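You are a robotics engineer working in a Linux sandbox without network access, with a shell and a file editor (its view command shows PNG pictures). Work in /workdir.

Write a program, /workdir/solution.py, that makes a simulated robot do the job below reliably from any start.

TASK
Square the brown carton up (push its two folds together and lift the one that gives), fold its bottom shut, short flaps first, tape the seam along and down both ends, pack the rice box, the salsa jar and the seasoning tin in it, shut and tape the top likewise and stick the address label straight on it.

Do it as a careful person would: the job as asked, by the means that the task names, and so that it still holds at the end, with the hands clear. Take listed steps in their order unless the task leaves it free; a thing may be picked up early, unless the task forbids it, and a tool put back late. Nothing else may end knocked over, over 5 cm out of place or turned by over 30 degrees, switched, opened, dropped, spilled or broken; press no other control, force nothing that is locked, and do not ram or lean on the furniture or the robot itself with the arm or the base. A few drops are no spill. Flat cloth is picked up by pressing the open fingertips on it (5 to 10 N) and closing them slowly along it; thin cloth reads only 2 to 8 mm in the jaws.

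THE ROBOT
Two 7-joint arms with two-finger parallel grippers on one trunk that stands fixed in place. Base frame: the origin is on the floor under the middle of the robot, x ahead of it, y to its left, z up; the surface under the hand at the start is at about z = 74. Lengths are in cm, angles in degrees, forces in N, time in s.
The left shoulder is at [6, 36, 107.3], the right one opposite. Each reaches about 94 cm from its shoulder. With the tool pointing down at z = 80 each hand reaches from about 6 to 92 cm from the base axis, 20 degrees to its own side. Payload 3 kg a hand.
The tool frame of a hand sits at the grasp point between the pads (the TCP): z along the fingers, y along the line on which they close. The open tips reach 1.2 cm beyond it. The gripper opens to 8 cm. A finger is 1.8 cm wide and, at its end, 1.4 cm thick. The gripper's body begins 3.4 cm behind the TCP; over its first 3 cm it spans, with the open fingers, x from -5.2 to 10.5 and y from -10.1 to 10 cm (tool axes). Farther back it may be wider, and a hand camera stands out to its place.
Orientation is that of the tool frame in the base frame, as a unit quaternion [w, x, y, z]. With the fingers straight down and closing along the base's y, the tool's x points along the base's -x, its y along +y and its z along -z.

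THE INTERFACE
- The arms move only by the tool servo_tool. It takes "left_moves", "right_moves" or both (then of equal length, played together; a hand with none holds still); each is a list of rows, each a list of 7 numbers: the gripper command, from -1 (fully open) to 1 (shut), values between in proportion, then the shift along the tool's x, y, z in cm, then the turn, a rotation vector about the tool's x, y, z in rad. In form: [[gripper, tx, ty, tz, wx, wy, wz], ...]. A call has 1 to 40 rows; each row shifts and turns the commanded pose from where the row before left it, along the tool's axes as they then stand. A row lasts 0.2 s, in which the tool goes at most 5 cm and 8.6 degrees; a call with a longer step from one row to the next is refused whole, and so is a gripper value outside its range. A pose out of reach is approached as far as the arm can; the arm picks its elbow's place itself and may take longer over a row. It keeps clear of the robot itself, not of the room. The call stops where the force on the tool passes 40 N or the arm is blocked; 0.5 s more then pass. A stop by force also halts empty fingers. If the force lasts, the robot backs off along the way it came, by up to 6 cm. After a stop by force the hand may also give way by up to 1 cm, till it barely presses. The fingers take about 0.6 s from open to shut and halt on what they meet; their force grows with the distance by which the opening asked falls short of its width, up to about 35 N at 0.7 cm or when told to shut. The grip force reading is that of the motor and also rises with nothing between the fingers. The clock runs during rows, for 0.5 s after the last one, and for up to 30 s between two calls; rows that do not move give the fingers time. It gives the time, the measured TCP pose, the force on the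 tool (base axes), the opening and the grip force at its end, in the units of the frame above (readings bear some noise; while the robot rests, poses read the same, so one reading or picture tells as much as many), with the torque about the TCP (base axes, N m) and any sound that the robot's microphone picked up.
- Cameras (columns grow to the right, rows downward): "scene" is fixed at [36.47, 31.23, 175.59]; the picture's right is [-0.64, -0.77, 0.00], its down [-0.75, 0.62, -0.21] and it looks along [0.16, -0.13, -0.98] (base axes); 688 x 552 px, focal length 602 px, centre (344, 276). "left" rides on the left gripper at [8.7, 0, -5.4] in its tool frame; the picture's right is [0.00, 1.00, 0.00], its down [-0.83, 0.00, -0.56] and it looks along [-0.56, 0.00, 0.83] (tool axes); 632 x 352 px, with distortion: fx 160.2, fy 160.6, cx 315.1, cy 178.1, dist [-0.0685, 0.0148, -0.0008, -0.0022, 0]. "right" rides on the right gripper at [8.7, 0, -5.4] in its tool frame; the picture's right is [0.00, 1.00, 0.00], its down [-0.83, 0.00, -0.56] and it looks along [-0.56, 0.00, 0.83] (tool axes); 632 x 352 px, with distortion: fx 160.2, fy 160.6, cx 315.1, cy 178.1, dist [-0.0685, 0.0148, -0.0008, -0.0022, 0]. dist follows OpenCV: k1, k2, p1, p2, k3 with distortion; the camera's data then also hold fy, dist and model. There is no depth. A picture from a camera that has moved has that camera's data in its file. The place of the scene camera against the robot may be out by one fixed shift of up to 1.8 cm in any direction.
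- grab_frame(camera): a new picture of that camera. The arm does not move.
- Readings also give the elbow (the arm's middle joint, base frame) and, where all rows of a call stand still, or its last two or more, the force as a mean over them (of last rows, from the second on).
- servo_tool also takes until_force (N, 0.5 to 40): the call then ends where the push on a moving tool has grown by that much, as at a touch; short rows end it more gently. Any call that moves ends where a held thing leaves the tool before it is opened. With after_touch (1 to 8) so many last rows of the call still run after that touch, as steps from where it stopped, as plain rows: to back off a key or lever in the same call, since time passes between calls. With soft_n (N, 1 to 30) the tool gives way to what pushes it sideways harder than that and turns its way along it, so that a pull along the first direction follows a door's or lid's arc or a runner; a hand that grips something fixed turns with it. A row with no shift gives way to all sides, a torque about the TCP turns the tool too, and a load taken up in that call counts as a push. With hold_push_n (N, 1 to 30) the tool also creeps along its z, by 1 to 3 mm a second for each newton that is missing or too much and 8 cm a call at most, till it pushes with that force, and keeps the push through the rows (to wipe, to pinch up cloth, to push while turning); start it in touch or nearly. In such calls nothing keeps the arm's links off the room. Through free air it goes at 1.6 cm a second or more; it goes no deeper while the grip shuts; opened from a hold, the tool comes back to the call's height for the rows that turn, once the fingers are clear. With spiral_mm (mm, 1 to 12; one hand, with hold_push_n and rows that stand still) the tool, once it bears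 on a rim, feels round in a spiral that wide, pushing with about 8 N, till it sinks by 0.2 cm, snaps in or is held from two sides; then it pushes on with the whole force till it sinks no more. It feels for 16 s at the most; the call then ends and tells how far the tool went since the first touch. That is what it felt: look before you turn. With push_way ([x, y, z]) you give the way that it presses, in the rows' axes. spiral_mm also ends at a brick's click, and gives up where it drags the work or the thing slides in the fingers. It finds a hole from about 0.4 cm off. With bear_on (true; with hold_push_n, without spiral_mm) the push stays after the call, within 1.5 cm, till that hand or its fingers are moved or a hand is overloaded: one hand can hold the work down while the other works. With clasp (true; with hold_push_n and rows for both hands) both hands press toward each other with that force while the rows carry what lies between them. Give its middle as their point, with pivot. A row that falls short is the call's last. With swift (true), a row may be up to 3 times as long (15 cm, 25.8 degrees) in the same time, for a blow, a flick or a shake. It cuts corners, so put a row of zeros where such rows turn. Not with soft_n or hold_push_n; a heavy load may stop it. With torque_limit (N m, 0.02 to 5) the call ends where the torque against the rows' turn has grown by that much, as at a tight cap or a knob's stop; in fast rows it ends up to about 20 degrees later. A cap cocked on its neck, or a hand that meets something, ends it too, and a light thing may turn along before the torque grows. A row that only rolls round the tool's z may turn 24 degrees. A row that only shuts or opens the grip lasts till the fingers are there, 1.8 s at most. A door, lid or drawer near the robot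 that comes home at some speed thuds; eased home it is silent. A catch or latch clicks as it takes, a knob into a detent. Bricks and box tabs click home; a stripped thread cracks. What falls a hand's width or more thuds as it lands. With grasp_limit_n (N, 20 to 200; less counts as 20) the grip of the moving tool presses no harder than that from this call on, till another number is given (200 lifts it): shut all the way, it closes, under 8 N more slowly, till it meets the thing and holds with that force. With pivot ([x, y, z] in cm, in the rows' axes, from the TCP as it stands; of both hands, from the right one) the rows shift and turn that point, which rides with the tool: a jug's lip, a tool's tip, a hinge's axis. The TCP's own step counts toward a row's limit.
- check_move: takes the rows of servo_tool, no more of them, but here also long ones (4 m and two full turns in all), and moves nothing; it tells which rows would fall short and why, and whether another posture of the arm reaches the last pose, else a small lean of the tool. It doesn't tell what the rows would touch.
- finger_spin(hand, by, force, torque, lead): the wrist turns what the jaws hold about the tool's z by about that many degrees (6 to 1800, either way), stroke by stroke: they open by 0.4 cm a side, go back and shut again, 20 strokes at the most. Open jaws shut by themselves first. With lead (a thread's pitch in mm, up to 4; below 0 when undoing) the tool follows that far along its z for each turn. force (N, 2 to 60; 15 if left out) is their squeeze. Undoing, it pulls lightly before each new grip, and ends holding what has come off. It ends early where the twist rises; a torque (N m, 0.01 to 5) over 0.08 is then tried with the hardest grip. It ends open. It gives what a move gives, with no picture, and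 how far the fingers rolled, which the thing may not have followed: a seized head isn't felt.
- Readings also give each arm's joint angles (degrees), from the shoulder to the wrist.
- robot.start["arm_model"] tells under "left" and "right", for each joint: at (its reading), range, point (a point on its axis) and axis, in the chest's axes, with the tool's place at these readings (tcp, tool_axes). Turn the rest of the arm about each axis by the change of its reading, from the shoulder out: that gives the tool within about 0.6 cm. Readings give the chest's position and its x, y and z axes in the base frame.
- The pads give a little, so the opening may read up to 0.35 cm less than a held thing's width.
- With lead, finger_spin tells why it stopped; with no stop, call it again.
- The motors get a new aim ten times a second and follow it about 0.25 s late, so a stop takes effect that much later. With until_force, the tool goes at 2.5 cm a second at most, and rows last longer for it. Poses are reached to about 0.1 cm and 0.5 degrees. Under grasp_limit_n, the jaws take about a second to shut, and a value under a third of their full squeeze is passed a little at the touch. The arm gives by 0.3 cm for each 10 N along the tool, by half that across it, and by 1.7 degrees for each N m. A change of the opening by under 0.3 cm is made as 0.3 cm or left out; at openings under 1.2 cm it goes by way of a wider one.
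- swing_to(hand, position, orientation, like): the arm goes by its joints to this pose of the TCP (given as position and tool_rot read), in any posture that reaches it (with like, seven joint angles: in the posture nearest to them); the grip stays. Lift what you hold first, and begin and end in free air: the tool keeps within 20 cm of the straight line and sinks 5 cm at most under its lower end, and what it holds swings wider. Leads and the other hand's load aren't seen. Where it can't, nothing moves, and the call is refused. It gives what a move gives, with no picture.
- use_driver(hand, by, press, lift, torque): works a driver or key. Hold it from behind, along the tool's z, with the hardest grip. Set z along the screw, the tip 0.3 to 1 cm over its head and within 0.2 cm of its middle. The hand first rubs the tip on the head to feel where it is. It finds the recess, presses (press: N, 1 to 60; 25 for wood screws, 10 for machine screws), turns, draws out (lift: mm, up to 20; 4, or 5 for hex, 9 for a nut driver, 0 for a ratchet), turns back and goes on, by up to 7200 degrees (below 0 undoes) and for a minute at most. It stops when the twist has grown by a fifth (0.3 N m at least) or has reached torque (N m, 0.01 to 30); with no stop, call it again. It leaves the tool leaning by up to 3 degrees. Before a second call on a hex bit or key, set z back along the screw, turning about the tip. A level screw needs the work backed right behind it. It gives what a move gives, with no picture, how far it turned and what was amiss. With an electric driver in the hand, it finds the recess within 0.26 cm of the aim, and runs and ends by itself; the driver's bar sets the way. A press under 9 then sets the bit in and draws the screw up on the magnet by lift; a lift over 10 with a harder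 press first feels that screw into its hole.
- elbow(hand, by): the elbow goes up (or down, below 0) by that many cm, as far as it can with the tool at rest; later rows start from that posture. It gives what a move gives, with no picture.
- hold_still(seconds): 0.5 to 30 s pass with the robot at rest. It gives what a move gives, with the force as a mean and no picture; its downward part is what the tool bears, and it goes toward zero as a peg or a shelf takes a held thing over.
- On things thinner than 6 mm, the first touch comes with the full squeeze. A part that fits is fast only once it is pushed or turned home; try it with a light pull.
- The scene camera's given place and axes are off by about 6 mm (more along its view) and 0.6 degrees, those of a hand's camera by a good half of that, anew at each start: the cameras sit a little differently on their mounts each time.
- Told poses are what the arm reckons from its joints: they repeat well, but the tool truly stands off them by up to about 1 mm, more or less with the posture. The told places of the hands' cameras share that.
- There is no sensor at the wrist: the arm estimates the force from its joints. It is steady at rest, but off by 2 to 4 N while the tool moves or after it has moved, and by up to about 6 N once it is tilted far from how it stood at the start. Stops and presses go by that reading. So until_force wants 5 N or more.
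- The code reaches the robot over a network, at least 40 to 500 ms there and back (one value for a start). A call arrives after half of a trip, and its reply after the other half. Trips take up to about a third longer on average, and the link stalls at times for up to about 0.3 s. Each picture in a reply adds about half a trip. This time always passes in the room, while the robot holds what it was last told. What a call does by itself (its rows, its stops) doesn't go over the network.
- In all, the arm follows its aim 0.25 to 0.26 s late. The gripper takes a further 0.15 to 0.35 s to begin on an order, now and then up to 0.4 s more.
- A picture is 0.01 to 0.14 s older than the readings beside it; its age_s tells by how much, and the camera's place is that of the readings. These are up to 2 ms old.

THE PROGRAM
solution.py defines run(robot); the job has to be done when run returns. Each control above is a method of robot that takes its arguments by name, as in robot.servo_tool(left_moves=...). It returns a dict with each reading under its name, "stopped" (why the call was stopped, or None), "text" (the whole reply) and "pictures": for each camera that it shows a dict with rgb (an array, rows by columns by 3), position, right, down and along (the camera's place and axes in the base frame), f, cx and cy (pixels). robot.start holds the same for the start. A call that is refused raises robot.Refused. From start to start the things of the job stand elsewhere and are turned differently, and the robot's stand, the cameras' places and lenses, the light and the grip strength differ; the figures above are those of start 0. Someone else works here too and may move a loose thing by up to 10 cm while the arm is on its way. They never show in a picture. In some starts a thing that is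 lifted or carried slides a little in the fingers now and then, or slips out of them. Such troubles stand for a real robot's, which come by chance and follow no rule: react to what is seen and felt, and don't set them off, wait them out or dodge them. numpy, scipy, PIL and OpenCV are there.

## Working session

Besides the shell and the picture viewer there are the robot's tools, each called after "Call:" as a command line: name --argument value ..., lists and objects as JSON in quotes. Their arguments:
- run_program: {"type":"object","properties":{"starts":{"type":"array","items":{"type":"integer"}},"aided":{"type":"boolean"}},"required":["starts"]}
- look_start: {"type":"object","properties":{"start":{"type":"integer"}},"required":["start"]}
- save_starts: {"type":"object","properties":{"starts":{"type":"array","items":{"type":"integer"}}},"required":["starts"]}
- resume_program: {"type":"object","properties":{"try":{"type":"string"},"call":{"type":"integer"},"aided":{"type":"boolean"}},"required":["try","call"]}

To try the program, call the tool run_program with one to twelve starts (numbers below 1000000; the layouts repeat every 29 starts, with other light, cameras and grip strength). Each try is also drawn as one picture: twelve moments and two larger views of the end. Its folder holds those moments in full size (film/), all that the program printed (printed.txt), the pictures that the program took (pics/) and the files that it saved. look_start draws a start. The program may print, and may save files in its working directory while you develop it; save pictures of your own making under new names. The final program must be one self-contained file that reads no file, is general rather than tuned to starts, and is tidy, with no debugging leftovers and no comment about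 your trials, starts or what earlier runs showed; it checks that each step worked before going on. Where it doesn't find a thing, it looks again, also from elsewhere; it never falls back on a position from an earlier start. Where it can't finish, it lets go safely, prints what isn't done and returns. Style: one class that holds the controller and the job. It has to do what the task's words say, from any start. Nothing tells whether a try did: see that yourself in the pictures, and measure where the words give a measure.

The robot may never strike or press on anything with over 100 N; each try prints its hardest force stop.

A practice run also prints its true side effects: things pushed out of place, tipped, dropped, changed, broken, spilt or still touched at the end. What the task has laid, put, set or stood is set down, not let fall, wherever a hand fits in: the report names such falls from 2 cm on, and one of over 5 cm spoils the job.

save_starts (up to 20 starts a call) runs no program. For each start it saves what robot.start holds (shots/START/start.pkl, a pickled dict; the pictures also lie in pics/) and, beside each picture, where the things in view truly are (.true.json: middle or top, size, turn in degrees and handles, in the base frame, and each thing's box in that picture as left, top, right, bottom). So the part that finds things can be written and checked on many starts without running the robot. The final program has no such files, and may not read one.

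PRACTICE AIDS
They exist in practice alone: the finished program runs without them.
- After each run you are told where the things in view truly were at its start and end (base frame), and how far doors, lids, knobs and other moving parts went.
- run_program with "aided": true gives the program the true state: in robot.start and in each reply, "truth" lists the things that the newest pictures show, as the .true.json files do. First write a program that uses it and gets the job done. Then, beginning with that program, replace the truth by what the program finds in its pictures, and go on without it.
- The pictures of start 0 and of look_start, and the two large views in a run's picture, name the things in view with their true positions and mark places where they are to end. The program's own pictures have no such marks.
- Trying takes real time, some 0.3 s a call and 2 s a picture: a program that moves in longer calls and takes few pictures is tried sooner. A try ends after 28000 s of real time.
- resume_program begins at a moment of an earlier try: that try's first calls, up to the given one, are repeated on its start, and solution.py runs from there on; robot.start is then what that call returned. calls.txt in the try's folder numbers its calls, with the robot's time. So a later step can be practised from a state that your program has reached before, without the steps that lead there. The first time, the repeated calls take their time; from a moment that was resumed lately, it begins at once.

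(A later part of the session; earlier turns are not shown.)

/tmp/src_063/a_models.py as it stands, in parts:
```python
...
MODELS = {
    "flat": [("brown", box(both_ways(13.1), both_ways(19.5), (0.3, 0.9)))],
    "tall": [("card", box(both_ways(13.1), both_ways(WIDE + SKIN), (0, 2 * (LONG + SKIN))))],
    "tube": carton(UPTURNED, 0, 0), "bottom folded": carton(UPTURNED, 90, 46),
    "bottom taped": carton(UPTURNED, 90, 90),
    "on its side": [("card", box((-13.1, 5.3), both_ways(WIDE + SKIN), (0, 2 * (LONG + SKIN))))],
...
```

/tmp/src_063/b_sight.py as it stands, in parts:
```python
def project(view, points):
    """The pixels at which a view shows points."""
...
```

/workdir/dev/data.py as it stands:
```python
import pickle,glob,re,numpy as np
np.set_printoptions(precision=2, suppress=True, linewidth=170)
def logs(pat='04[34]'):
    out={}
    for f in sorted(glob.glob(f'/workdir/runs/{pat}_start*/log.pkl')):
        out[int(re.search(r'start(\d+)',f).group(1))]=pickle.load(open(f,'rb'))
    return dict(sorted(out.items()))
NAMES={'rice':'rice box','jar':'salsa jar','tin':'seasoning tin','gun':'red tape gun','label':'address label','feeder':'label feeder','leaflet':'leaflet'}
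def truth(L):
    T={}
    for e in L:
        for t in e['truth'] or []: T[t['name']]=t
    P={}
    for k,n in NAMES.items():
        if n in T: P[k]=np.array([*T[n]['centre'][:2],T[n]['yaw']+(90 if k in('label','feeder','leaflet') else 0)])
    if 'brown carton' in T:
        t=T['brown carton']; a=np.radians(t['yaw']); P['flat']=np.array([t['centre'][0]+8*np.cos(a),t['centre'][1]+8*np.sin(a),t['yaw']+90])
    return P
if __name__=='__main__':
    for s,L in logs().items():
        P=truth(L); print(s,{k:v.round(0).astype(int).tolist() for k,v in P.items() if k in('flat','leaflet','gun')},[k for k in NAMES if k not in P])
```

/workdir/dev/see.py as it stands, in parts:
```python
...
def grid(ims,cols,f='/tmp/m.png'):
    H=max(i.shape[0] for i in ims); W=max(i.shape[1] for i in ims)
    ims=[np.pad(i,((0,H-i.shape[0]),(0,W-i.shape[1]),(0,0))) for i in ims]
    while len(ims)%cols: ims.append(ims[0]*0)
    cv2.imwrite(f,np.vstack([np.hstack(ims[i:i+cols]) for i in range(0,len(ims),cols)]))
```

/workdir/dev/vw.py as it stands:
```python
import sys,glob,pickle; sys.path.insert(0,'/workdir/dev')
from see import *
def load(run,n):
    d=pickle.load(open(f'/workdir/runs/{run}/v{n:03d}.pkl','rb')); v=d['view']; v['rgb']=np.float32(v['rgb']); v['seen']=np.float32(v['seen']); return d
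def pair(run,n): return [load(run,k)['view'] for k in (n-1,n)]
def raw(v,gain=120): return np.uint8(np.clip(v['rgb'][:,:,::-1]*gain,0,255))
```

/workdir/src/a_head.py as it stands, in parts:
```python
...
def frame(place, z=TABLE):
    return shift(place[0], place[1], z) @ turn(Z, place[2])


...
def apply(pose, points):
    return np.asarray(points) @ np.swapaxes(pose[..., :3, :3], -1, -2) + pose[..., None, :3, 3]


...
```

Call:
run_program --starts '[2,4,5,6,7,8,10,11,13,15]' --aided true

```text
start 2: the program ran to its end; ended at 1000 s after 597 calls; force stops 0; side effects: none; picture: runs/077_start2/film.png
truly, at the start (base frame, cm): rice box middle [58.7, 42.4, 77.6], turned 132.0 degrees; brown carton inside top [62.1, 18.0, 82.3], turned -80.0 degrees; salsa jar middle [55.0, -15.5, 77.5], turned -105.0 degrees; seasoning tin middle [74.2, 39.7, 77.7], turned 30.0 degrees; address label middle [75.3, 52.1, 81.5], turned -96.0 degrees; brown carton back bottom flap middle [60.4, 1.5, 75.1], turned to 0.0 degrees (shut 90.0, open 0.0); brown carton back wall middle [69.3, 3.1, 75.1], turned to 178.0 degrees (shut 90.0, open 0.0); brown carton left bottom flap middle [57.3, 20.7, 74.8], turned to 0.0 degrees (shut 90.0, open 0.0); brown carton front bottom flap middle [57.5, 17.2, 74.2], turned to 0.0 degrees (shut 90.0, open 0.0); brown carton back top flap middle [78.3, 4.7, 75.1], turned to 0.0 degrees (shut 90.0, open 0.0); brown carton left wall middle [65.9, 22.3, 74.8], turned to 2.0 degrees (shut 90.0, open 0.0); brown carton front top flap middle [75.5, 20.5, 74.2], turned to 0.0 degrees (shut 90.0, open 0.0)
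truly, at the end (base frame, cm): brown carton middle [58.4, 21.6, 79.2], turned 5.0 degrees; address label middle [59.1, 17.4, 84.5], turned -85.0 degrees; brown carton front top flap middle [58.8, 17.5, 84.3], turned to 90.1 degrees (shut 90.0, open 0.0); brown carton left top flap middle [51.9, 12.9, 83.9], turned to 89.8 degrees (shut 90.0, open 0.0); brown carton back top flap middle [60.2, 9.4, 84.3], turned to 89.9 degrees (shut 90.0, open 0.0); brown carton right top flap middle [67.1, 14.0, 83.9], turned to 89.8 degrees (shut 90.0, open 0.0); brown carton back wall middle [60.5, 5.3, 79.2], turned to 92.3 degrees (shut 90.0, open 0.0); brown carton left wall middle [47.8, 12.4, 79.2], turned to 87.7 degrees (shut 90.0, open 0.0); brown carton right wall middle [71.1, 14.5, 79.2], turned to 87.7 degrees (shut 90.0, open 0.0)
truly, parts that move: brown carton back bottom flap turns from 90 (shut) to 0 (open) degrees: 0 at the start, 0 to 90.3 on the way, 90 at the end; brown carton back wall turns from 90 (shut) to 0 (open) degrees: 178 at the start, 45 to 178 on the way, 92.3 at the end; brown carton left bottom flap turns from 90 (shut) to 0 (open) degrees: 0 at the start, 0 to 164.9 on the way, 89.7 at the end; brown carton front bottom flap turns from 90 (shut) to 0 (open) degrees: 0 at the start, 0 to 90.3 on the way, 90 at the end; brown carton back top flap turns from 90 (shut) to 0 (open) degrees: 0 at the start, -42.4 to 90.3 on the way, 89.9 at the end; brown carton left wall turns from 90 (shut) to 0 (open) degrees: 2 at the start, 2 to 135 on the way, 87.7 at the end; brown carton front top flap turns from 90 (shut) to 0 (open) degrees: 0 at the start, -41.8 to 90.3 on the way, 90.1 at the end; brown carton left top flap turns from 90 (shut) to 0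 (open) degrees: 0 at the start, -82.7 to 93.2 on the way, 89.8 at the end
all done
4@157:notdone

start 4: the program ran to its end; ended at 908 s after 533 calls; force stops 0; side effects: none; picture: runs/077_start4/film.png
truly, at the start (base frame, cm): rice box middle [50.9, 49.7, 77.6], turned 53.0 degrees; brown carton inside top [48.2, 9.3, 82.3], turned -10.0 degrees; salsa jar middle [46.5, -7.9, 77.5], turned -104.0 degrees; seasoning tin middle [47.1, 34.1, 77.7], turned -30.0 degrees; address label middle [66.6, 43.4, 81.5], turned -64.0 degrees; brown carton back bottom flap middle [63.2, 2.0, 75.1], turned to 0.0 degrees (shut 90.0, open 0.0); brown carton back wall middle [64.7, 11.0, 75.1], turned to 178.0 degrees (shut 90.0, open 0.0); brown carton front bottom flap middle [47.4, 4.7, 74.2], turned to 0.0 degrees (shut 90.0, open 0.0); brown carton back top flap middle [66.2, 20.0, 75.1], turned to 0.0 degrees (shut 90.0, open 0.0); brown carton left bottom flap middle [44.0, 5.6, 74.8], turned to 0.0 degrees (shut 90.0, open 0.0); leaflet middle [92.8, 9.0, 87.3], turned -88.0 degrees; brown carton left wall middle [45.5, 14.2, 74.8], turned to 2.0 degrees (shut 90.0, open 0.0); red tape gun middle [56.2, -27.2, 76.9], turned -3.0 degrees; brown carton front top flap middle [50.5, 22.7, 74.2], turned to 0.0 degrees (shut 90.0, open 0.0); brown carton left top flap middle [46.9, 22.9, 74.8], turned to 0.0 degrees (shut 90.0, open 0.0); label feeder middle [68.9, 44.6, 77.7], turned -64.0 degrees
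truly, at the end (base frame, cm): brown carton middle [55.5, 13.7, 79.2], turned 10.0 degrees; address label middle [57.0, 9.6, 84.5], turned -79.0 degrees; brown carton front top flap middle [56.2, 9.7, 84.3], turned to 90.1 degrees (shut 90.0, open 0.0); brown carton back top flap middle [58.2, 1.6, 84.3], turned to 89.9 degrees (shut 90.0, open 0.0); brown carton left top flap middle [49.7, 4.5, 83.9], turned to 89.8 degrees (shut 90.0, open 0.0); brown carton right top flap middle [64.7, 6.8, 83.9], turned to 89.8 degrees (shut 90.0, open 0.0); brown carton back wall middle [58.9, -2.4, 79.2], turned to 92.2 degrees (shut 90.0, open 0.0); red tape gun middle [56.9, -27.5, 76.9], turned -2.0 degrees; brown carton left wall middle [45.7, 3.7, 79.2], turned to 87.8 degrees (shut 90.0, open 0.0); label feeder middle [68.9, 44.6, 77.7], turned -64.0 degrees
truly, parts that move: brown carton back bottom flap turns from 90 (shut) to 0 (open) degrees: 0 at the start, 0 to 90.3 on the way, 90 at the end; brown carton back wall turns from 90 (shut) to 0 (open) degrees: 178 at the start, 45 to 178 on the way, 92.2 at the end; brown carton front bottom flap turns from 90 (shut) to 0 (open) degrees: 0 at the start, 0 to 90.3 on the way, 90 at the end; brown carton back top flap turns from 90 (shut) to 0 (open) degrees: 0 at the start, -42.4 to 90.3 on the way, 89.9 at the end; brown carton left bottom flap turns from 90 (shut) to 0 (open) degrees: 0 at the start, 0 to 161.9 on the way, 89.7 at the end; brown carton left wall turns from 90 (shut) to 0 (open) degrees: 2 at the start, 2 to 135 on the way, 87.8 at the end; brown carton front top flap turns from 90 (shut) to 0 (open) degrees: 0 at the start, -42 to 90.3 on the way, 90.1 at the end; brown carton left top flap turns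 from 90 (shut) to 0 (open) degrees: 0 at the start, -83.6 to 93.1 on the way, 89.8 at the end
all done

start 5: the program ran to its end; ended at 815 s after 546 calls; force stops 0; side effects: none; picture: runs/077_start5/film.png
truly, at the start (base frame, cm): rice box middle [50.6, 33.9, 77.6], turned 177.0 degrees; brown carton inside top [52.0, 19.0, 82.3], turned -90.0 degrees; salsa jar middle [46.0, -14.8, 77.5], turned -90.0 degrees; seasoning tin middle [59.0, 56.3, 77.7], turned -115.0 degrees; address label middle [67.0, 48.0, 81.5], turned -90.0 degrees; brown carton back wall middle [56.5, 3.0, 75.1], turned to 178.0 degrees (shut 90.0, open 0.0); brown carton back top flap middle [65.6, 3.0, 75.1], turned to 0.0 degrees (shut 90.0, open 0.0); brown carton back bottom flap middle [47.4, 3.0, 75.1], turned to 0.0 degrees (shut 90.0, open 0.0); brown carton front top flap middle [65.6, 19.0, 74.2], turned to 0.0 degrees (shut 90.0, open 0.0); brown carton left wall middle [56.5, 22.5, 74.8], turned to 2.0 degrees (shut 90.0, open 0.0); brown carton left top flap middle [65.2, 22.5, 74.8], turned to 0.0 degrees (shut 90.0, open 0.0); brown carton front bottom flap middle [47.4, 19.0, 74.2], turned to 0.0 degrees (shut 90.0, open 0.0); brown carton left bottom flap middle [47.8, 22.5, 74.8], turned to 0.0 degrees (shut 90.0, open 0.0); red tape gun middle [60.4, -23.1, 76.9], turned 10.0 degrees; label feeder middle [69.6, 48.0, 77.7], turned -90.0 degrees; leaflet middle [97.9, 11.0, 87.3], turned -90.0 degrees
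truly, at the end (base frame, cm): brown carton middle [53.5, 22.1, 79.2], turned 1.0 degrees; rice box middle [58.3, 15.5, 78.3], turned 92.0 degrees; brown carton inside top [53.6, 13.9, 74.8], turned 1.0 degrees; salsa jar middle [49.1, 10.5, 78.2], turned -178.0 degrees; seasoning tin middle [59.0, 56.3, 77.7], turned -115.0 degrees; address label middle [67.0, 48.0, 81.5], turned -90.0 degrees; brown carton front top flap middle [53.5, 23.4, 88.2], turned to -18.9 degrees (shut 90.0, open 0.0); brown carton back top flap middle [54.4, 4.4, 88.2], turned to -18.5 degrees (shut 90.0, open 0.0); brown carton left top flap middle [39.6, 13.5, 86.9], turned to -41.8 degrees (shut 90.0, open 0.0); brown carton back wall middle [54.4, 5.7, 79.2], turned to 92.3 degrees (shut 90.0, open 0.0); brown carton right top flap middle [68.2, 14.3, 87.0], turned to -40.2 degrees (shut 90.0, open 0.0); brown carton left wall middle [42.3, 13.6, 79.2], turned to 87.7 degrees (shut 90.0, open 0.0); red tape gun middle [60.7, -23.0, 76.9], turned 10.0 degrees; brown carton front bottom flap middle [53.6, 18.0, 74.2], turned to 90.1 degrees (shut 90.0, open 0.0); brown carton right wall middle [65.6, 14.1, 79.2], turned to 87.7 degrees (shut 90.0, open 0.0); brown carton back bottom flap middle [54.3, 9.8, 74.2], turned to 90.0 degrees (shut 90.0, open 0.0)
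truly, parts that move: brown carton back wall turns from 90 (shut) to 0 (open) degrees: 178 at the start, 45 to 178 on the way, 92.3 at the end; brown carton back top flap turns from 90 (shut) to 0 (open) degrees: 0 at the start, -42.4 to 11.3 on the way, -18.5 at the end; brown carton back bottom flap turns from 90 (shut) to 0 (open) degrees: 0 at the start, 0 to 90.3 on the way, 90 at the end; brown carton front top flap turns from 90 (shut) to 0 (open) degrees: 0 at the start, -42.9 to 13.7 on the way, -18.9 at the end; brown carton left wall turns from 90 (shut) to 0 (open) degrees: 2 at the start, 2 to 135 on the way, 87.7 at the end; brown carton left top flap turns from 90 (shut) to 0 (open) degrees: 0 at the start, -83.5 to 0.1 on the way, -41.8 at the end; brown carton front bottom flap turns from 90 (shut) to 0 (open) degrees: 0 at the start, 0 to 90.3 on the way, 90.1 at the end; brown carton left bottom flap turns from 90 (shut) to 0 (open) degrees: 0 at the start, 0 to 164.7 on the way, 89.8 at the end
FAILED 10 pack the tin the tin could not be grasped
10@350:the tin could not be grasped | 10@357:notdone | 10@412:the tin could not be grasped | 10@419:notdone | 10@474:the tin could not be grasped | 10@482:notdone | 10@538:the tin could not be grasped | 10@546:notdone

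start 6: the program ran to its end; ended at 752 s after 503 calls; force stops 0; side effects: none; picture: runs/077_start6/film.png
truly, at the start (base frame, cm): brown carton middle [52.8, 17.9, 74.2], turned -11.0 degrees; rice box middle [53.7, 42.7, 77.6], turned 86.0 degrees; brown carton inside top [51.9, 13.5, 82.3], turned -11.0 degrees; salsa jar middle [46.1, -12.8, 77.5], turned 97.0 degrees; seasoning tin middle [44.2, 38.9, 77.7], turned -83.0 degrees; address label middle [76.4, 46.3, 81.5], turned -74.0 degrees; brown carton back bottom flap middle [66.6, 5.8, 75.1], turned to 0.0 degrees (shut 90.0, open 0.0); brown carton back wall middle [68.4, 14.7, 75.1], turned to 178.0 degrees (shut 90.0, open 0.0); red tape gun middle [68.1, -21.1, 76.9], turned 2.0 degrees; leaflet middle [89.7, 12.1, 87.3], turned -103.0 degrees; brown carton front bottom flap middle [50.9, 9.0, 74.2], turned to 0.0 degrees (shut 90.0, open 0.0); brown carton left bottom flap middle [47.6, 10.0, 74.8], turned to 0.0 degrees (shut 90.0, open 0.0); brown carton left top flap middle [51.1, 27.2, 74.8], turned to 0.0 degrees (shut 90.0, open 0.0); brown carton back top flap middle [70.3, 23.7, 75.1], turned to 0.0 degrees (shut 90.0, open 0.0); brown carton left wall middle [49.3, 18.6, 74.8], turned to 2.0 degrees (shut 90.0, open 0.0); brown carton front top flap middle [54.6, 26.9, 74.2], turned to 0.0 degrees (shut 90.0, open 0.0)
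truly, at the end (base frame, cm): brown carton middle [58.0, 24.0, 79.2], turned 0.0 degrees; rice box middle [56.9, 37.7, 77.6], turned 16.0 degrees; brown carton inside top [57.9, 15.9, 74.8], turned 0.0 degrees; salsa jar middle [46.1, -12.8, 77.5], turned 97.0 degrees; seasoning tin middle [44.2, 38.9, 77.7], turned -83.0 degrees; address label middle [76.4, 46.3, 81.5], turned -74.0 degrees; brown carton front top flap middle [58.0, 25.3, 88.2], turned to -18.5 degrees (shut 90.0, open 0.0); brown carton back top flap middle [58.5, 6.4, 88.2], turned to -18.7 degrees (shut 90.0, open 0.0); brown carton left top flap middle [43.8, 15.8, 86.9], turned to -42.0 degrees (shut 90.0, open 0.0); brown carton back wall middle [58.5, 7.7, 79.2], turned to 92.3 degrees (shut 90.0, open 0.0); brown carton right top flap middle [72.5, 15.9, 87.0], turned to -40.2 degrees (shut 90.0, open 0.0); brown carton left wall middle [46.5, 15.9, 79.2], turned to 87.7 degrees (shut 90.0, open 0.0); brown carton front bottom flap middle [57.9, 20.0, 74.2], turned to 90.2 degrees (shut 90.0, open 0.0); brown carton right wall middle [69.9, 15.8, 79.2], turned to 87.7 degrees (shut 90.0, open 0.0); red tape gun middle [68.1, -21.2, 76.9], turned 2.0 degrees; brown carton left bottom flap middle [50.6, 16.1, 74.6], turned to 89.9 degrees (shut 90.0, open 0.0)
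truly, parts that move: brown carton back bottom flap turns from 90 (shut) to 0 (open) degrees: 0 at the start, 0 to 90.3 on the way, 90 at the end; brown carton back wall turns from 90 (shut) to 0 (open) degrees: 178 at the start, 45 to 178 on the way, 92.3 at the end; brown carton front bottom flap turns from 90 (shut) to 0 (open) degrees: 0 at the start, 0 to 90.3 on the way, 90.2 at the end; brown carton left bottom flap turns from 90 (shut) to 0 (open) degrees: 0 at the start, -0.1 to 162 on the way, 89.9 at the end; brown carton left top flap turns from 90 (shut) to 0 (open) degrees: 0 at the start, -84.2 to 0.2 on the way, -42 at the end; brown carton back top flap turns from 90 (shut) to 0 (open) degrees: 0 at the start, -42.6 to 12 on the way, -18.7 at the end; brown carton left wall turns from 90 (shut) to 0 (open) degrees: 2 at the start, 2 to 135 on the way, 87.7 at the end; brown carton front top flap turns from 90 (shut) to 0 (open) degrees: 0 at the start, -42.8 to 11.8 on the way, -18.5 at the end
FAILED 8 pack the rice the rice could not be grasped
2@77:the rice has slipped out | 2@85:notdone | 8@305:the rice could not be grasped | 8@313:notdone | 8@370:the rice could not be grasped | 8@378:notdone | 8@433:the rice could not be grasped | 8@440:notdone

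start 7: the program ran to its end; ended at 852 s after 537 calls; force stops 0; side effects: none; picture: runs/077_start7/film.png
truly, at the start (base frame, cm): rice box middle [68.1, 54.5, 77.6], turned 81.0 degrees; brown carton inside top [62.0, 19.0, 82.3], turned -90.0 degrees; salsa jar middle [56.0, -14.8, 77.5], turned -90.0 degrees; seasoning tin middle [56.6, 44.3, 77.7], turned -105.0 degrees; address label middle [77.0, 48.0, 81.5], turned -90.0 degrees; brown carton back bottom flap middle [57.4, 3.0, 75.1], turned to 0.0 degrees (shut 90.0, open 0.0); brown carton back wall middle [66.5, 3.0, 75.1], turned to 178.0 degrees (shut 90.0, open 0.0); brown carton front bottom flap middle [57.4, 19.0, 74.2], turned to 0.0 degrees (shut 90.0, open 0.0); brown carton left bottom flap middle [57.8, 22.5, 74.8], turned to 0.0 degrees (shut 90.0, open 0.0)
truly, at the end (base frame, cm): brown carton middle [57.0, 23.8, 79.2], turned 0.0 degrees; rice box middle [61.6, 17.1, 78.3], turned 91.0 degrees; brown carton inside top [57.0, 15.6, 74.8], turned 0.0 degrees; salsa jar middle [55.9, -15.1, 77.5], turned -90.0 degrees; seasoning tin middle [56.6, 44.3, 77.7], turned -105.0 degrees; address label middle [77.0, 48.0, 81.5], turned -90.0 degrees; brown carton front top flap middle [57.0, 25.1, 88.2], turned to -18.8 degrees (shut 90.0, open 0.0); brown carton back top flap middle [57.6, 6.1, 88.1], turned to -19.1 degrees (shut 90.0, open 0.0); brown carton left top flap middle [42.9, 15.5, 86.9], turned to -42.0 degrees (shut 90.0, open 0.0); brown carton back wall middle [57.6, 7.5, 79.2], turned to 92.3 degrees (shut 90.0, open 0.0); brown carton right top flap middle [71.6, 15.8, 87.0], turned to -40.5 degrees (shut 90.0, open 0.0); brown carton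 left wall middle [45.6, 15.6, 79.2], turned to 87.7 degrees (shut 90.0, open 0.0); brown carton front bottom flap middle [57.0, 19.8, 74.2], turned to 90.2 degrees (shut 90.0, open 0.0); brown carton right wall middle [69.0, 15.6, 79.2], turned to 87.7 degrees (shut 90.0, open 0.0); brown carton left bottom flap middle [49.7, 15.8, 74.6], turned to 89.9 degrees (shut 90.0, open 0.0); brown carton back bottom flap middle [57.6, 11.5, 74.2], turned to 90.0 degrees (shut 90.0, open 0.0)
truly, parts that move: brown carton back bottom flap turns from 90 (shut) to 0 (open) degrees: 0 at the start, 0 to 90.3 on the way, 90 at the end; brown carton back wall turns from 90 (shut) to 0 (open) degrees: 178 at the start, 45 to 178 on the way, 92.3 at the end; brown carton front bottom flap turns from 90 (shut) to 0 (open) degrees: 0 at the start, 0 to 90.3 on the way, 90.2 at the end; brown carton left bottom flap turns from 90 (shut) to 0 (open) degrees: 0 at the start, 0 to 163.3 on the way, 89.9 at the end; brown carton left wall turns from 90 (shut) to 0 (open) degrees: 2 at the start, 2 to 135 on the way, 87.7 at the end; brown carton left top flap turns from 90 (shut) to 0 (open) degrees: 0 at the start, -83.7 to 0.3 on the way, -42 at the end; brown carton front top flap turns from 90 (shut) to 0 (open) degrees: 0 at the start, -42.5 to 11.4 on the way, -18.8 at the end; brown carton back top flap turns from 90 (shut) to 0 (open) degrees: 0 at the start, -43 to 11.6 on the way, -19.1 at the end
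FAILED 9 pack the jar the jar could not be grasped
4@131:notdone | 9@339:the jar could not be grasped | 9@346:notdone | 9@402:the jar could not be grasped | 9@410:notdone | 9@466:the jar could not be grasped | 9@473:notdone | 9@529:the jar could not be grasped

start 8: the program ran to its end; ended at 1408 s after 740 calls; force stops 0; side effects: none; picture: runs/077_start8/film.png
truly, at the start (base frame, cm): brown carton middle [42.3, 20.3, 74.2], turned -90.0 degrees; rice box middle [41.4, 48.6, 77.6], turned 5.0 degrees; brown carton inside top [37.9, 20.3, 82.3], turned -90.0 degrees; salsa jar middle [33.6, -11.2, 77.5], turned -99.0 degrees; seasoning tin middle [45.8, 39.8, 77.7], turned -180.0 degrees; address label middle [56.9, 45.0, 81.5], turned -72.0 degrees; brown carton back top flap middle [51.6, 4.4, 75.1], turned to 0.0 degrees (shut 90.0, open 0.0); brown carton back wall middle [42.4, 4.3, 75.1], turned to 178.0 degrees (shut 90.0, open 0.0); brown carton back bottom flap middle [33.3, 4.3, 75.1], turned to 0.0 degrees (shut 90.0, open 0.0); brown carton front top flap middle [51.4, 20.4, 74.2], turned to 0.0 degrees (shut 90.0, open 0.0); brown carton left top flap middle [51.0, 23.9, 74.8], turned to 0.0 degrees (shut 90.0, open 0.0); brown carton left wall middle [42.3, 23.8, 74.8], turned to 2.0 degrees (shut 90.0, open 0.0); red tape gun middle [52.3, -13.8, 76.9], turned 8.0 degrees; brown carton front bottom flap middle [33.2, 20.2, 74.2], turned to 0.0 degrees (shut 90.0, open 0.0); brown carton left bottom flap middle [33.5, 23.8, 74.8], turned to 0.0 degrees (shut 90.0, open 0.0); leaflet middle [80.6, 9.5, 87.3], turned -88.0 degrees
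truly, at the end (base frame, cm): brown carton middle [50.4, 19.9, 79.2], turned 12.0 degrees; address label middle [56.9, 45.0, 81.5], turned -72.0 degrees; brown carton right top flap middle [59.8, 13.4, 83.9], turned to 89.8 degrees (shut 90.0, open 0.0); brown carton right wall middle [63.8, 14.3, 79.2], turned to 87.8 degrees (shut 90.0, open 0.0); brown carton front top flap middle [51.2, 15.9, 84.3], turned to 90.1 degrees (shut 90.0, open 0.0); brown carton back top flap middle [53.4, 8.0, 84.3], turned to 90.0 degrees (shut 90.0, open 0.0); leaflet middle [80.6, 9.5, 87.3], turned -88.0 degrees; brown carton back wall middle [54.3, 4.0, 79.2], turned to 92.2 degrees (shut 90.0, open 0.0); brown carton left top flap middle [44.8, 10.6, 83.9], turned to 89.8 degrees (shut 90.0, open 0.0); brown carton left wall middle [40.9, 9.6, 79.2], turned to 87.8 degrees (shut 90.0, open 0.0); label feeder middle [59.4, 45.8, 77.7], turned -72.0 degrees; red tape gun middle [52.3, -14.0, 76.9], turned 7.0 degrees
truly, parts that move: brown carton back top flap turns from 90 (shut) to 0 (open) degrees: 0 at the start, -43.3 to 90.3 on the way, 90 at the end; brown carton back wall turns from 90 (shut) to 0 (open) degrees: 178 at the start, 45 to 178 on the way, 92.2 at the end; brown carton back bottom flap turns from 90 (shut) to 0 (open) degrees: 0 at the start, 0 to 90.3 on the way, 90 at the end; brown carton front top flap turns from 90 (shut) to 0 (open) degrees: 0 at the start, -42.4 to 90.3 on the way, 90.1 at the end; brown carton left top flap turns from 90 (shut) to 0 (open) degrees: 0 at the start, -80.9 to 94.5 on the way, 89.8 at the end; brown carton left wall turns from 90 (shut) to 0 (open) degrees: 2 at the start, 2 to 135 on the way, 87.8 at the end; brown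 carton front bottom flap turns from 90 (shut) to 0 (open) degrees: 0 at the start, 0 to 90.4 on the way, 90 at the end; brown carton left bottom flap turns from 90 (shut) to 0 (open) degrees: 0 at the start, 0 to 162.6 on the way, 89.7 at the end
FAILED 12 tape its top it does not look done
4@103:it is out of reach | 4@121:notdone | 4@135:it is out of reach | 4@154:notdone | 12@480:notdone | 12@564:notdone | 12@652:notdone | 12@740:notdone

start 10: the program ran to its end; ended at 160 s after 98 calls; force stops 11, the hardest at 52 N; side effects: none; picture: runs/077_start10/film.png
truly, at the start (base frame, cm): brown carton middle [44.2, 28.1, 74.2], turned -97.0 degrees; rice box middle [52.1, 49.4, 77.6], turned 105.0 degrees; brown carton inside top [39.8, 28.6, 82.3], turned -97.0 degrees; salsa jar middle [34.5, -4.3, 77.5], turned -113.0 degrees; seasoning tin middle [42.8, 56.9, 77.7], turned 124.0 degrees; address label middle [57.2, 57.5, 81.5], turned -61.0 degrees; label feeder middle [59.5, 58.7, 77.7], turned -61.0 degrees; brown carton back top flap middle [51.4, 11.1, 75.1], turned to 0.0 degrees (shut 90.0, open 0.0); brown carton back wall middle [42.4, 12.2, 75.1], turned to 178.0 degrees (shut 90.0, open 0.0); brown carton back bottom flap middle [33.3, 13.3, 75.1], turned to 0.0 degrees (shut 90.0, open 0.0); brown carton left wall middle [44.7, 31.6, 74.8], turned to 2.0 degrees (shut 90.0, open 0.0); brown carton left bottom flap middle [36.0, 32.6, 74.8], turned to 0.0 degrees (shut 90.0, open 0.0); red tape gun middle [57.5, -10.6, 76.9], turned -9.0 degrees; brown carton left top flap middle [53.3, 30.5, 74.8], turned to 0.0 degrees (shut 90.0, open 0.0); brown carton front top flap middle [53.3, 27.0, 74.2], turned to 0.0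 degrees (shut 90.0, open 0.0); brown carton front bottom flap middle [35.2, 29.1, 74.2], turned to 0.0 degrees (shut 90.0, open 0.0)
truly, at the end (base frame, cm): rice box middle [52.1, 49.4, 77.6], turned 105.0 degrees; brown carton inside top [39.8, 28.6, 82.3], turned -97.0 degrees; salsa jar middle [34.2, -4.6, 77.5], turned -112.0 degrees; seasoning tin middle [42.8, 56.9, 77.7], turned 124.0 degrees; address label middle [57.2, 57.5, 81.5], turned -61.0 degrees; brown carton left bottom flap middle [36.0, 32.6, 74.8], turned to 0.0 degrees (shut 90.0, open 0.0); brown carton left wall middle [44.7, 31.6, 74.8], turned to 2.0 degrees (shut 90.0, open 0.0); brown carton front bottom flap middle [35.2, 29.1, 74.2], turned to 0.0 degrees (shut 90.0, open 0.0); brown carton back wall middle [42.4, 12.2, 75.1], turned to 178.0 degrees (shut 90.0, open 0.0); brown carton back top flap middle [51.4, 11.1, 75.1], turned to 0.0 degrees (shut 90.0, open 0.0); red tape gun middle [57.5, -10.6, 76.9], turned -9.0 degrees; brown carton back bottom flap middle [33.3, 13.3, 75.1], turned to 0.0 degrees (shut 90.0, open 0.0); brown carton left top flap middle [53.3, 30.5, 74.8], turned to 0.0 degrees (shut 90.0, open 0.0)
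truly, parts that move: brown carton back top flap turns from 90 (shut) to 0 (open) degrees: 0 at the start, 0 to 0 on the way, 0 at the end; brown carton back wall turns from 90 (shut) to 0 (open) degrees: 178 at the start, 178 to 178 on the way, 178 at the end; brown carton back bottom flap turns from 90 (shut) to 0 (open) degrees: 0 at the start, 0 to 0 on the way, 0 at the end; brown carton left wall turns from 90 (shut) to 0 (open) degrees: 2 at the start, 2 to 2 on the way, 2 at the end; brown carton left bottom flap turns from 90 (shut) to 0 (open) degrees: 0 at the start, 0 to 0 on the way, 0 at the end; brown carton left top flap turns from 90 (shut) to 0 (open) degrees: 0 at the start, 0 to 0 on the way, 0 at the end; brown carton front top flap turns from 90 (shut) to 0 (open) degrees: 0 at the start, 0 to 0 on the way, 0 at the end; brown carton front bottom flap turns from 90 (shut) to 0 (open) degrees: 0 at the start, 0 to 0 on the way, 0 at the end
FAILED 1 square the carton up stopped in row 5 (right hand): the force on the tool passed its limit at 48 N (the readings are from after the stop); the commanded pose is now the me
1@24:stopped in row 5 (right hand): the force on the tool passed  | 1@32:notdone | 1@46:stopped in row 6 (right hand): the force on the tool passed  | 1@54:notdone | 1@68:stopped in row 5 (right hand): the force on the tool passed  | 1@76:notdone | 1@90:stopped in row 5 (right hand): the force on the tool passed  | 1@98:notdone

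start 11: the program ran to its end; ended at 931 s after 556 calls; force stops 0; side effects: none; picture: runs/077_start11/film.png
truly, at the start (base frame, cm): rice box middle [44.7, 52.2, 77.6], turned 108.0 degrees; brown carton inside top [47.0, 19.0, 82.3], turned -90.0 degrees; salsa jar middle [41.0, -14.8, 77.5], turned -90.0 degrees; seasoning tin middle [37.6, 40.3, 77.7], turned 142.0 degrees; address label middle [62.0, 48.0, 81.5], turned -90.0 degrees; brown carton back bottom flap middle [42.4, 3.0, 75.1], turned to 0.0 degrees (shut 90.0, open 0.0); brown carton left bottom flap middle [42.7, 22.5, 74.8], turned to 0.0 degrees (shut 90.0, open 0.0); brown carton back wall middle [51.5, 3.0, 75.1], turned to 178.0 degrees (shut 90.0, open 0.0); brown carton front bottom flap middle [42.4, 19.0, 74.2], turned to 0.0 degrees (shut 90.0, open 0.0); brown carton left wall middle [51.5, 22.5, 74.8], turned to 2.0 degrees (shut 90.0, open 0.0); brown carton back top flap middle [60.6, 3.0, 75.1], turned to 0.0 degrees (shut 90.0, open 0.0); label feeder middle [64.6, 48.0, 77.7], turned -90.0 degrees; brown carton left top flap middle [60.2, 22.5, 74.8], turned to 0.0 degrees (shut 90.0, open 0.0); brown carton front top flap middle [60.6, 19.0, 74.2], turned to 0.0 degrees (shut 90.0, open 0.0); red tape gun middle [55.4, -23.1, 76.9], turned 10.0 degrees
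truly, at the end (base frame, cm): brown carton middle [54.8, 18.5, 79.2], turned 1.0 degrees; address label middle [55.3, 14.1, 84.5], turned -89.0 degrees; brown carton front top flap middle [54.9, 14.5, 84.3], turned to 90.1 degrees (shut 90.0, open 0.0); brown carton back top flap middle [55.7, 6.3, 84.3], turned to 89.9 degrees (shut 90.0, open 0.0); brown carton left top flap middle [47.6, 10.3, 83.9], turned to 89.8 degrees (shut 90.0, open 0.0); brown carton back wall middle [55.8, 2.2, 79.2], turned to 92.3 degrees (shut 90.0, open 0.0); brown carton right top flap middle [62.9, 10.4, 83.9], turned to 89.8 degrees (shut 90.0, open 0.0); red tape gun middle [55.6, -22.8, 76.9], turned 11.0 degrees; brown carton left wall middle [43.6, 10.1, 79.2], turned to 87.7 degrees (shut 90.0, open 0.0); label feeder middle [64.6, 48.0, 77.7], turned -90.0 degrees
truly, parts that move: brown carton back bottom flap turns from 90 (shut) to 0 (open) degrees: 0 at the start, 0 to 90.3 on the way, 90 at the end; brown carton left bottom flap turns from 90 (shut) to 0 (open) degrees: 0 at the start, 0 to 161.8 on the way, 89.7 at the end; brown carton back wall turns from 90 (shut) to 0 (open) degrees: 178 at the start, 45 to 178 on the way, 92.3 at the end; brown carton front bottom flap turns from 90 (shut) to 0 (open) degrees: 0 at the start, 0 to 90.3 on the way, 90 at the end; brown carton left wall turns from 90 (shut) to 0 (open) degrees: 2 at the start, 2 to 135 on the way, 87.7 at the end; brown carton back top flap turns from 90 (shut) to 0 (open) degrees: 0 at the start, -42.6 to 90.3 on the way, 89.9 at the end; brown carton left top flap turns from 90 (shut) to 0 (open) degrees: 0 at the start, -83.1 to 94.5 on the way, 89.8 at the end; brown carton front top flap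 turns from 90 (shut) to 0 (open) degrees: 0 at the start, -42 to 90.3 on the way, 90.1 at the end
all done
4@80:it is out of reach | 4@98:notdone | 8@247:stopped in row 3 (left hand): the held thing left the tool;  | 8@255:notdone

start 13: the program ran to its end; ended at 1194 s after 587 calls; force stops 0; side effects: none; picture: runs/077_start13/film.png
truly, at the start (base frame, cm): rice box middle [56.8, 45.2, 77.6], turned 117.0 degrees; brown carton inside top [55.4, 22.5, 82.3], turned -77.0 degrees; salsa jar middle [44.3, -15.1, 77.5], turned -62.0 degrees; seasoning tin middle [44.1, 10.1, 77.7], turned -101.0 degrees; address label middle [70.8, 49.4, 81.5], turned -112.0 degrees; brown carton back bottom flap middle [54.3, 5.8, 75.1], turned to 0.0 degrees (shut 90.0, open 0.0); brown carton back wall middle [63.3, 7.8, 75.1], turned to 178.0 degrees (shut 90.0, open 0.0); red tape gun middle [64.8, -18.0, 76.9], turned 1.0 degrees; brown carton left bottom flap middle [50.4, 24.9, 74.8], turned to 0.0 degrees (shut 90.0, open 0.0); brown carton back top flap middle [72.2, 9.9, 75.1], turned to 0.0 degrees (shut 90.0, open 0.0); brown carton left wall middle [58.9, 26.9, 74.8], turned to 2.0 degrees (shut 90.0, open 0.0); label feeder middle [73.2, 48.4, 77.7], turned -112.0 degrees; brown carton front bottom flap middle [50.8, 21.4, 74.2], turned to 0.0 degrees (shut 90.0, open 0.0); brown carton left top flap middle [67.5, 28.8, 74.8], turned to 0.0 degrees (shut 90.0, open 0.0); brown carton front top flap middle [68.6, 25.5, 74.2], turned to 0.0 degrees (shut 90.0, open 0.0)
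truly, at the end (base frame, cm): brown carton middle [54.6, 23.7, 79.2], turned 5.0 degrees; address label middle [55.0, 19.6, 84.5], turned -85.0 degrees; brown carton front top flap middle [54.9, 19.7, 84.3], turned to 90.0 degrees (shut 90.0, open 0.0); brown carton back top flap middle [56.2, 11.5, 84.3], turned to 89.6 degrees (shut 90.0, open 0.0); brown carton left top flap middle [48.0, 15.1, 83.9], turned to 89.7 degrees (shut 90.0, open 0.0); brown carton right top flap middle [63.2, 16.1, 83.9], turned to 89.7 degrees (shut 90.0, open 0.0); brown carton back wall middle [56.5, 7.5, 79.2], turned to 92.3 degrees (shut 90.0, open 0.0); brown carton left wall middle [43.9, 14.6, 79.2], turned to 87.7 degrees (shut 90.0, open 0.0); red tape gun middle [64.8, -18.1, 76.9], turned 1.0 degrees; brown carton right wall middle [67.2, 16.5, 79.2], turned to 87.7 degrees (shut 90.0, open 0.0); label feeder middle [73.3, 48.4, 77.7], turned -113.0 degrees
truly, parts that move: brown carton back bottom flap turns from 90 (shut) to 0 (open) degrees: 0 at the start, 0 to 90.3 on the way, 90 at the end; brown carton back wall turns from 90 (shut) to 0 (open) degrees: 178 at the start, 45 to 178 on the way, 92.3 at the end; brown carton left bottom flap turns from 90 (shut) to 0 (open) degrees: 0 at the start, 0 to 164.1 on the way, 89.7 at the end; brown carton back top flap turns from 90 (shut) to 0 (open) degrees: 0 at the start, -42.2 to 90 on the way, 89.6 at the end; brown carton left wall turns from 90 (shut) to 0 (open) degrees: 2 at the start, 2 to 135 on the way, 87.7 at the end; brown carton front bottom flap turns from 90 (shut) to 0 (open) degrees: 0 at the start, 0 to 90.3 on the way, 90 at the end; brown carton left top flap turns from 90 (shut) to 0 (open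) degrees: 0 at the start, -80.9 to 92.6 on the way, 89.7 at the end; brown carton front top flap turns from 90 (shut) to 0 (open) degrees: 0 at the start, -43.2 to 90 on the way, 90 at the end
all done
1@31:stopped in row 9 (left hand): the held thing left the tool;  | 1@38:notdone | 10@346:the tin could not be grasped | 10@354:notdone

start 15: the program ran to its end; ended at 760 s after 439 calls; force stops 0; side effects: none; picture: runs/077_start15/film.png
truly, at the start (base frame, cm): rice box middle [83.7, 5.5, 77.6], turned -152.0 degrees; brown carton inside top [61.9, -20.1, 82.3], turned -116.0 degrees; salsa jar middle [33.9, -43.3, 77.5], turned -112.0 degrees; seasoning tin middle [84.8, -29.3, 77.7], turned -70.0 degrees; address label middle [89.6, -13.5, 81.5], turned -98.0 degrees; brown carton back bottom flap middle [50.7, -32.4, 75.1], turned to 0.0 degrees (shut 90.0, open 0.0); brown carton left bottom flap middle [59.6, -15.1, 74.8], turned to 0.0 degrees (shut 90.0, open 0.0); brown carton front bottom flap middle [57.7, -18.1, 74.2], turned to 0.0 degrees (shut 90.0, open 0.0); brown carton back wall middle [58.8, -36.5, 75.1], turned to 178.0 degrees (shut 90.0, open 0.0); brown carton left wall middle [67.5, -19.0, 74.8], turned to 2.0 degrees (shut 90.0, open 0.0)
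truly, at the end (base frame, cm): brown carton middle [56.3, -16.5, 87.1], turned -164.0 degrees; rice box middle [83.7, 5.5, 77.6], turned -152.0 degrees; brown carton inside top [58.6, -24.3, 91.6], turned -164.0 degrees; salsa jar middle [33.9, -43.3, 77.5], turned -112.0 degrees; seasoning tin middle [36.0, -78.0, 77.7], turned -68.0 degrees; address label middle [89.6, -13.5, 81.5], turned -98.0 degrees; brown carton right bottom flap middle [51.2, -26.5, 91.8], turned to 90.0 degrees (shut 90.0, open 0.0); brown carton right wall middle [47.3, -27.6, 87.1], turned to 89.7 degrees (shut 90.0, open 0.0); brown carton back bottom flap middle [59.6, -28.3, 92.2], turned to 90.0 degrees (shut 90.0, open 0.0); brown carton front bottom flap middle [57.4, -20.4, 92.2], turned to 90.3 degrees (shut 90.0, open 0.0); brown carton back wall middle [60.8, -32.2, 87.1], turned to 90.3 degrees (shut 90.0, open 0.0); brown carton right top flap middle [47.3, -27.5, 78.4], turned to 0.1 degrees (shut 90.0, open 0.0); brown carton left bottom flap middle [65.9, -22.2, 91.8], turned to 90.0 degrees (shut 90.0, open 0.0); brown carton front top flap middle [56.4, -16.6, 78.0], turned to 1.9 degrees (shut 90.0, open 0.0); brown carton left wall middle [69.8, -21.1, 87.1], turned to 89.7 degrees (shut 90.0, open 0.0); red tape gun middle [40.9, -64.6, 76.9], turned -11.0 degrees
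truly, parts that move: brown carton back bottom flap turns from 90 (shut) to 0 (open) degrees: 0 at the start, 0 to 90.3 on the way, 90 at the end; brown carton left bottom flap turns from 90 (shut) to 0 (open) degrees: 0 at the start, 0 to 163.9 on the way, 90 at the end; brown carton front bottom flap turns from 90 (shut) to 0 (open) degrees: 0 at the start, 0 to 90.3 on the way, 90.3 at the end; brown carton back wall turns from 90 (shut) to 0 (open) degrees: 178 at the start, 45 to 178 on the way, 90.3 at the end; brown carton left wall turns from 90 (shut) to 0 (open) degrees: 2 at the start, 2 to 135 on the way, 89.7 at the end; brown carton left top flap turns from 90 (shut) to 0 (open) degrees: 0 at the start, -0.2 to 0 on the way, -0.1 at the end; brown carton front top flap turns from 90 (shut) to 0 (open) degrees: 0 at the start, -0.4 to 2 on the way, 1.9 at the end; brown carton back top flap turns from 90 (shut) to 0 (open) degrees: 0 at the start, -0.5 to 1.5 on the way, 0.5 at the end
FAILED 4 tape its bottom it does not look done
4@169:notdone | 4@279:notdone | 4@355:notdone | 4@439:notdone
```

```bash
cd /workdir
W=170 dev/lg 077_start5 10 | grep -v "swing" | sed -n 1,14p;  W=170 dev/lg 077_start6 8 | grep -v "swing" | sed -n 1,12p; W=170 dev/lg 077_start7 9 | grep -v "swing" | sed -n 1,12p; W=170 dev/lg 077_start13 10 11 | grep -v "swing" | sed -n 1,9p
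```

```text
[297 t559] STEP 10 pack the tin
[297 t559] chose ['left', ([-1. , 0. , 0. , 0. , 0. , 6.8]), (3.4), (5.8)] 0s
[302 t570] mv l [58.8 56.3 88.6] F[0.8 1.7 -0.1] w5.77
[303 t570] see tin [58.7 56.4 68.1] -0.06 moved [0. 0. 0.] err [-0.29, 0.1] 3.1
[305 t571] see tin [58.7 56.4 68.1] -0.04 moved [0. 0. 0.] err [-0.29, 0.1] 3.1
[305 t571] chose ['left', ([-1. , 0. , 0. , 0. , 0. , 6.8]), (3.4), (5.8)] 0s
[311 t578] mv l [58.8 56.2 88.5] F[0.2 1. 1.2] w5.77
[312 t578] see tin [58.7 56.4 68.1] -0.07 moved [0. 0. 0.] err [-0.29, 0.1] 3.1
[314 t580] see tin [58.7 56.4 68.1] -0.04 moved [0. 0. 0.] err [-0.29, 0.1] 3.1
[314 t580] chose ['left', ([-1. , 0. , 0. , 0. , 0. , 6.8]), (3.4), (5.8)] 0s
[320 t586] mv l [58.8 56.2 88.6] F[0.2 1.5 -0.1] w5.77
[321 t586] see tin [58.7 56.4 68.1] -0.07 moved [0. 0. 0.] err [-0.29, 0.1] 3.1
[323 t588] see tin [58.7 56.4 68.1] -0.05 moved [0. 0. 0.] err [-0.29, 0.1] 3.1
[323 t588] chose ['left', ([-1. , 0. , 0. , 0. , 0. , 6.8]), (3.4), (5.8)] 0s
[252 t510] STEP 8 pack the rice
[252 t510] chose ['right', ([-1. , 0. , 0. , 1.2, 0. , 6.6]), (4.0), (6.4)] 0s
[257 t518] mv r [48.3 -31.7 88.4] F[-0.3 0.7 -0.3] w6.4
[258 t518] see rice [48.1 -32.8 87.7] -0.32 moved [0. 0. 0.] err [-8.78, -70.48] -18.3
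[260 t520] see rice [48.1 -32.8 87.7] -0.32 moved [0. 0. 0.] err [-8.78, -70.48] -18.3
[260 t520] chose ['right', ([-1. , 0. , 0. , 1.2, 0. , 6.6]), (4.0), (6.4)] 0s
[266 t526] mv r [48.2 -31.6 88.4] F[-1.1 0.4 0.2] w6.4
[267 t526] see rice [48.1 -32.8 87.7] -0.32 moved [0. 0. 0.] err [-8.78, -70.48] -18.3
[269 t528] see rice [48.1 -32.8 87.7] -0.32 moved [0. 0. 0.] err [-8.78, -70.48] -18.3
[269 t528] chose ['right', ([-1. , 0. , 0. , 1.2, 0. , 6.6]), (4.0), (6.4)] 0s
[275 t534] mv r [48.2 -31.6 88.3] F[-0.1 0.1 -0.6] w6.4
[276 t534] see rice [48.1 -32.8 87.7] -0.32 moved [0. 0. 0.] err [-8.78, -70.48] -18.3
[285 t570] STEP 9 pack the jar
[285 t570] chose ['left', ([-1. , 0. , 0. , 0. , 0. , 6.4]), (5.4), (7.800000000000001)] 0s
[291 t583] mv l [35.6 56.3 88.2] F[1. -1. -0.4] w8.0
[292 t583] see jar [35.7 56.4 0.] -0.17 moved [0. 0. 0.] err [-20.24, 71.46] 0.0
[294 t585] see jar [32.8 57.3 0.] 0.49 moved [-2.8 1. 0.] err [-23.06, 72.43] 0.0
[294 t585] chose ['left', ([-1. , 0. , 0. , 0. , 0. , 6.4]), (5.4), (7.800000000000001)] 0s
[300 t592] mv l [32.9 57.3 88.2] F[0.7 -0.7 -2.4] w8.0
[301 t592] see jar [32.8 57.3 0.] -0.13 moved [0. 0. 0.] err [-23.06, 72.43] 0.0
[303 t594] see jar [32.2 57.5 0.] 0.53 moved [-0.7 0.2 0.] err [-23.72, 72.63] 0.0
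[303 t594] chose ['left', ([-1. , 0. , 0. , 0. , 0. , 6.4]), (5.4), (7.800000000000001)] 0s
[309 t602] mv l [32.1 57.5 88.2] F[0.5 -0.5 -2.2] w8.0
[310 t602] see jar [32.2 57.5 0.] -0.16 moved [0. 0. 0.] err [-23.72, 72.63] 0.0
[280 t631] STEP 10 pack the tin
[280 t631] chose ['left', ([-1. , 0. , 0. , 0. , 0. , 6.8]), (3.4), (5.8)] 0s
[286 t645] mv l [45.3 53.5 88.6] F[1.9 -0.5 0.3] w5.78
[287 t645] see tin [45.6 53.4 89.8] 0.63 moved [0.4 -0.1 0.] err [-0.06, -0.11] 1.8
[288 t647] mv l [45.7 53.4 83.7] F[0.5 0.2 0.8] w5.78
[289 t647] see tin [45. 55.2 111.2] 0.53 moved [-0.7 1.8 21.4] err [-0.73, 1.69] 23.2
[291 t650] see tin [45.7 53.3 87.7] 0.56 moved [0.7 -1.8 -23.5] err [-0.02, -0.15] -0.3
[291 t650] chose ['left', ([-1. , 0. , 0. , 0. , 0. , 6.8]), (3.4), (5.8)] 0s
[297 t659] mv l [45.8 53.4 88.7] F[2.3 -0.4 -0.4] w5.78
```

```bash
cd /workdir; cat > dev/vs.py <<'E'
from vw import *
# vs.py run:call[:name] ... -> /tmp/o.png, with the believed outline of the named thing
ims=[]
for a in sys.argv[1:]:
    run,n,*name=a.split(':'); d=load(run,int(n)); v=d['view']; im=np.ascontiguousarray(raw(v,130))
    for nm in name:
        model=d['state'] if nm=='carton' else nm
        if nm in d['places']:
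            for _,pts in MODELS[model]: cv2.polylines(im,[cv2.convexHull(np.int32(project(v,apply(frame(d['places'][nm]),pts))*16))],True,(255,0,255),1,shift=4)
    cv2.putText(im,a,(3,13),0,0.45,(0,255,255),1); ims.append(im[:,40:590])
grid(ims,2)
E
grep -n "def grid" -A6 dev/see.py; grep -n "see jar" runs/077_start7/log.txt | head -5; dev/py dev/vs.py 077_start5:303:tin 077_start5:305:tin 077_start13:289:tin 077_start7:294:jar
```

```text
23:def grid(ims,cols,f='/tmp/m.png'):
24-    H=max(i.shape[0] for i in ims); W=max(i.shape[1] for i in ims)
25-    ims=[np.pad(i,((0,H-i.shape[0]),(0,W-i.shape[1]),(0,0))) for i in ims]
26-    while len(ims)%cols: ims.append(ims[0]*0)
27-    cv2.imwrite(f,np.vstack([np.hstack(ims[i:i+cols]) for i in range(0,len(ims),cols)]))
7:[17 t29]   see jar [35.6 56.4  0. ] 0.47 moved [-0. -2.  0.] err [-20.44, 71.2] 0.0
190:[292 t583]   see jar [35.7 56.4  0. ] -0.17 moved [0. 0. 0.] err [-20.24, 71.46] 0.0
191:[294 t585]   see jar [32.8 57.3  0. ] 0.49 moved [-2.8  1.   0. ] err [-23.06, 72.43] 0.0
194:[301 t592]   see jar [32.8 57.3  0. ] -0.13 moved [0. 0. 0.] err [-23.06, 72.43] 0.0
195:[303 t594]   see jar [32.2 57.5  0. ] 0.53 moved [-0.7  0.2  0. ] err [-23.72, 72.63] 0.0
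```

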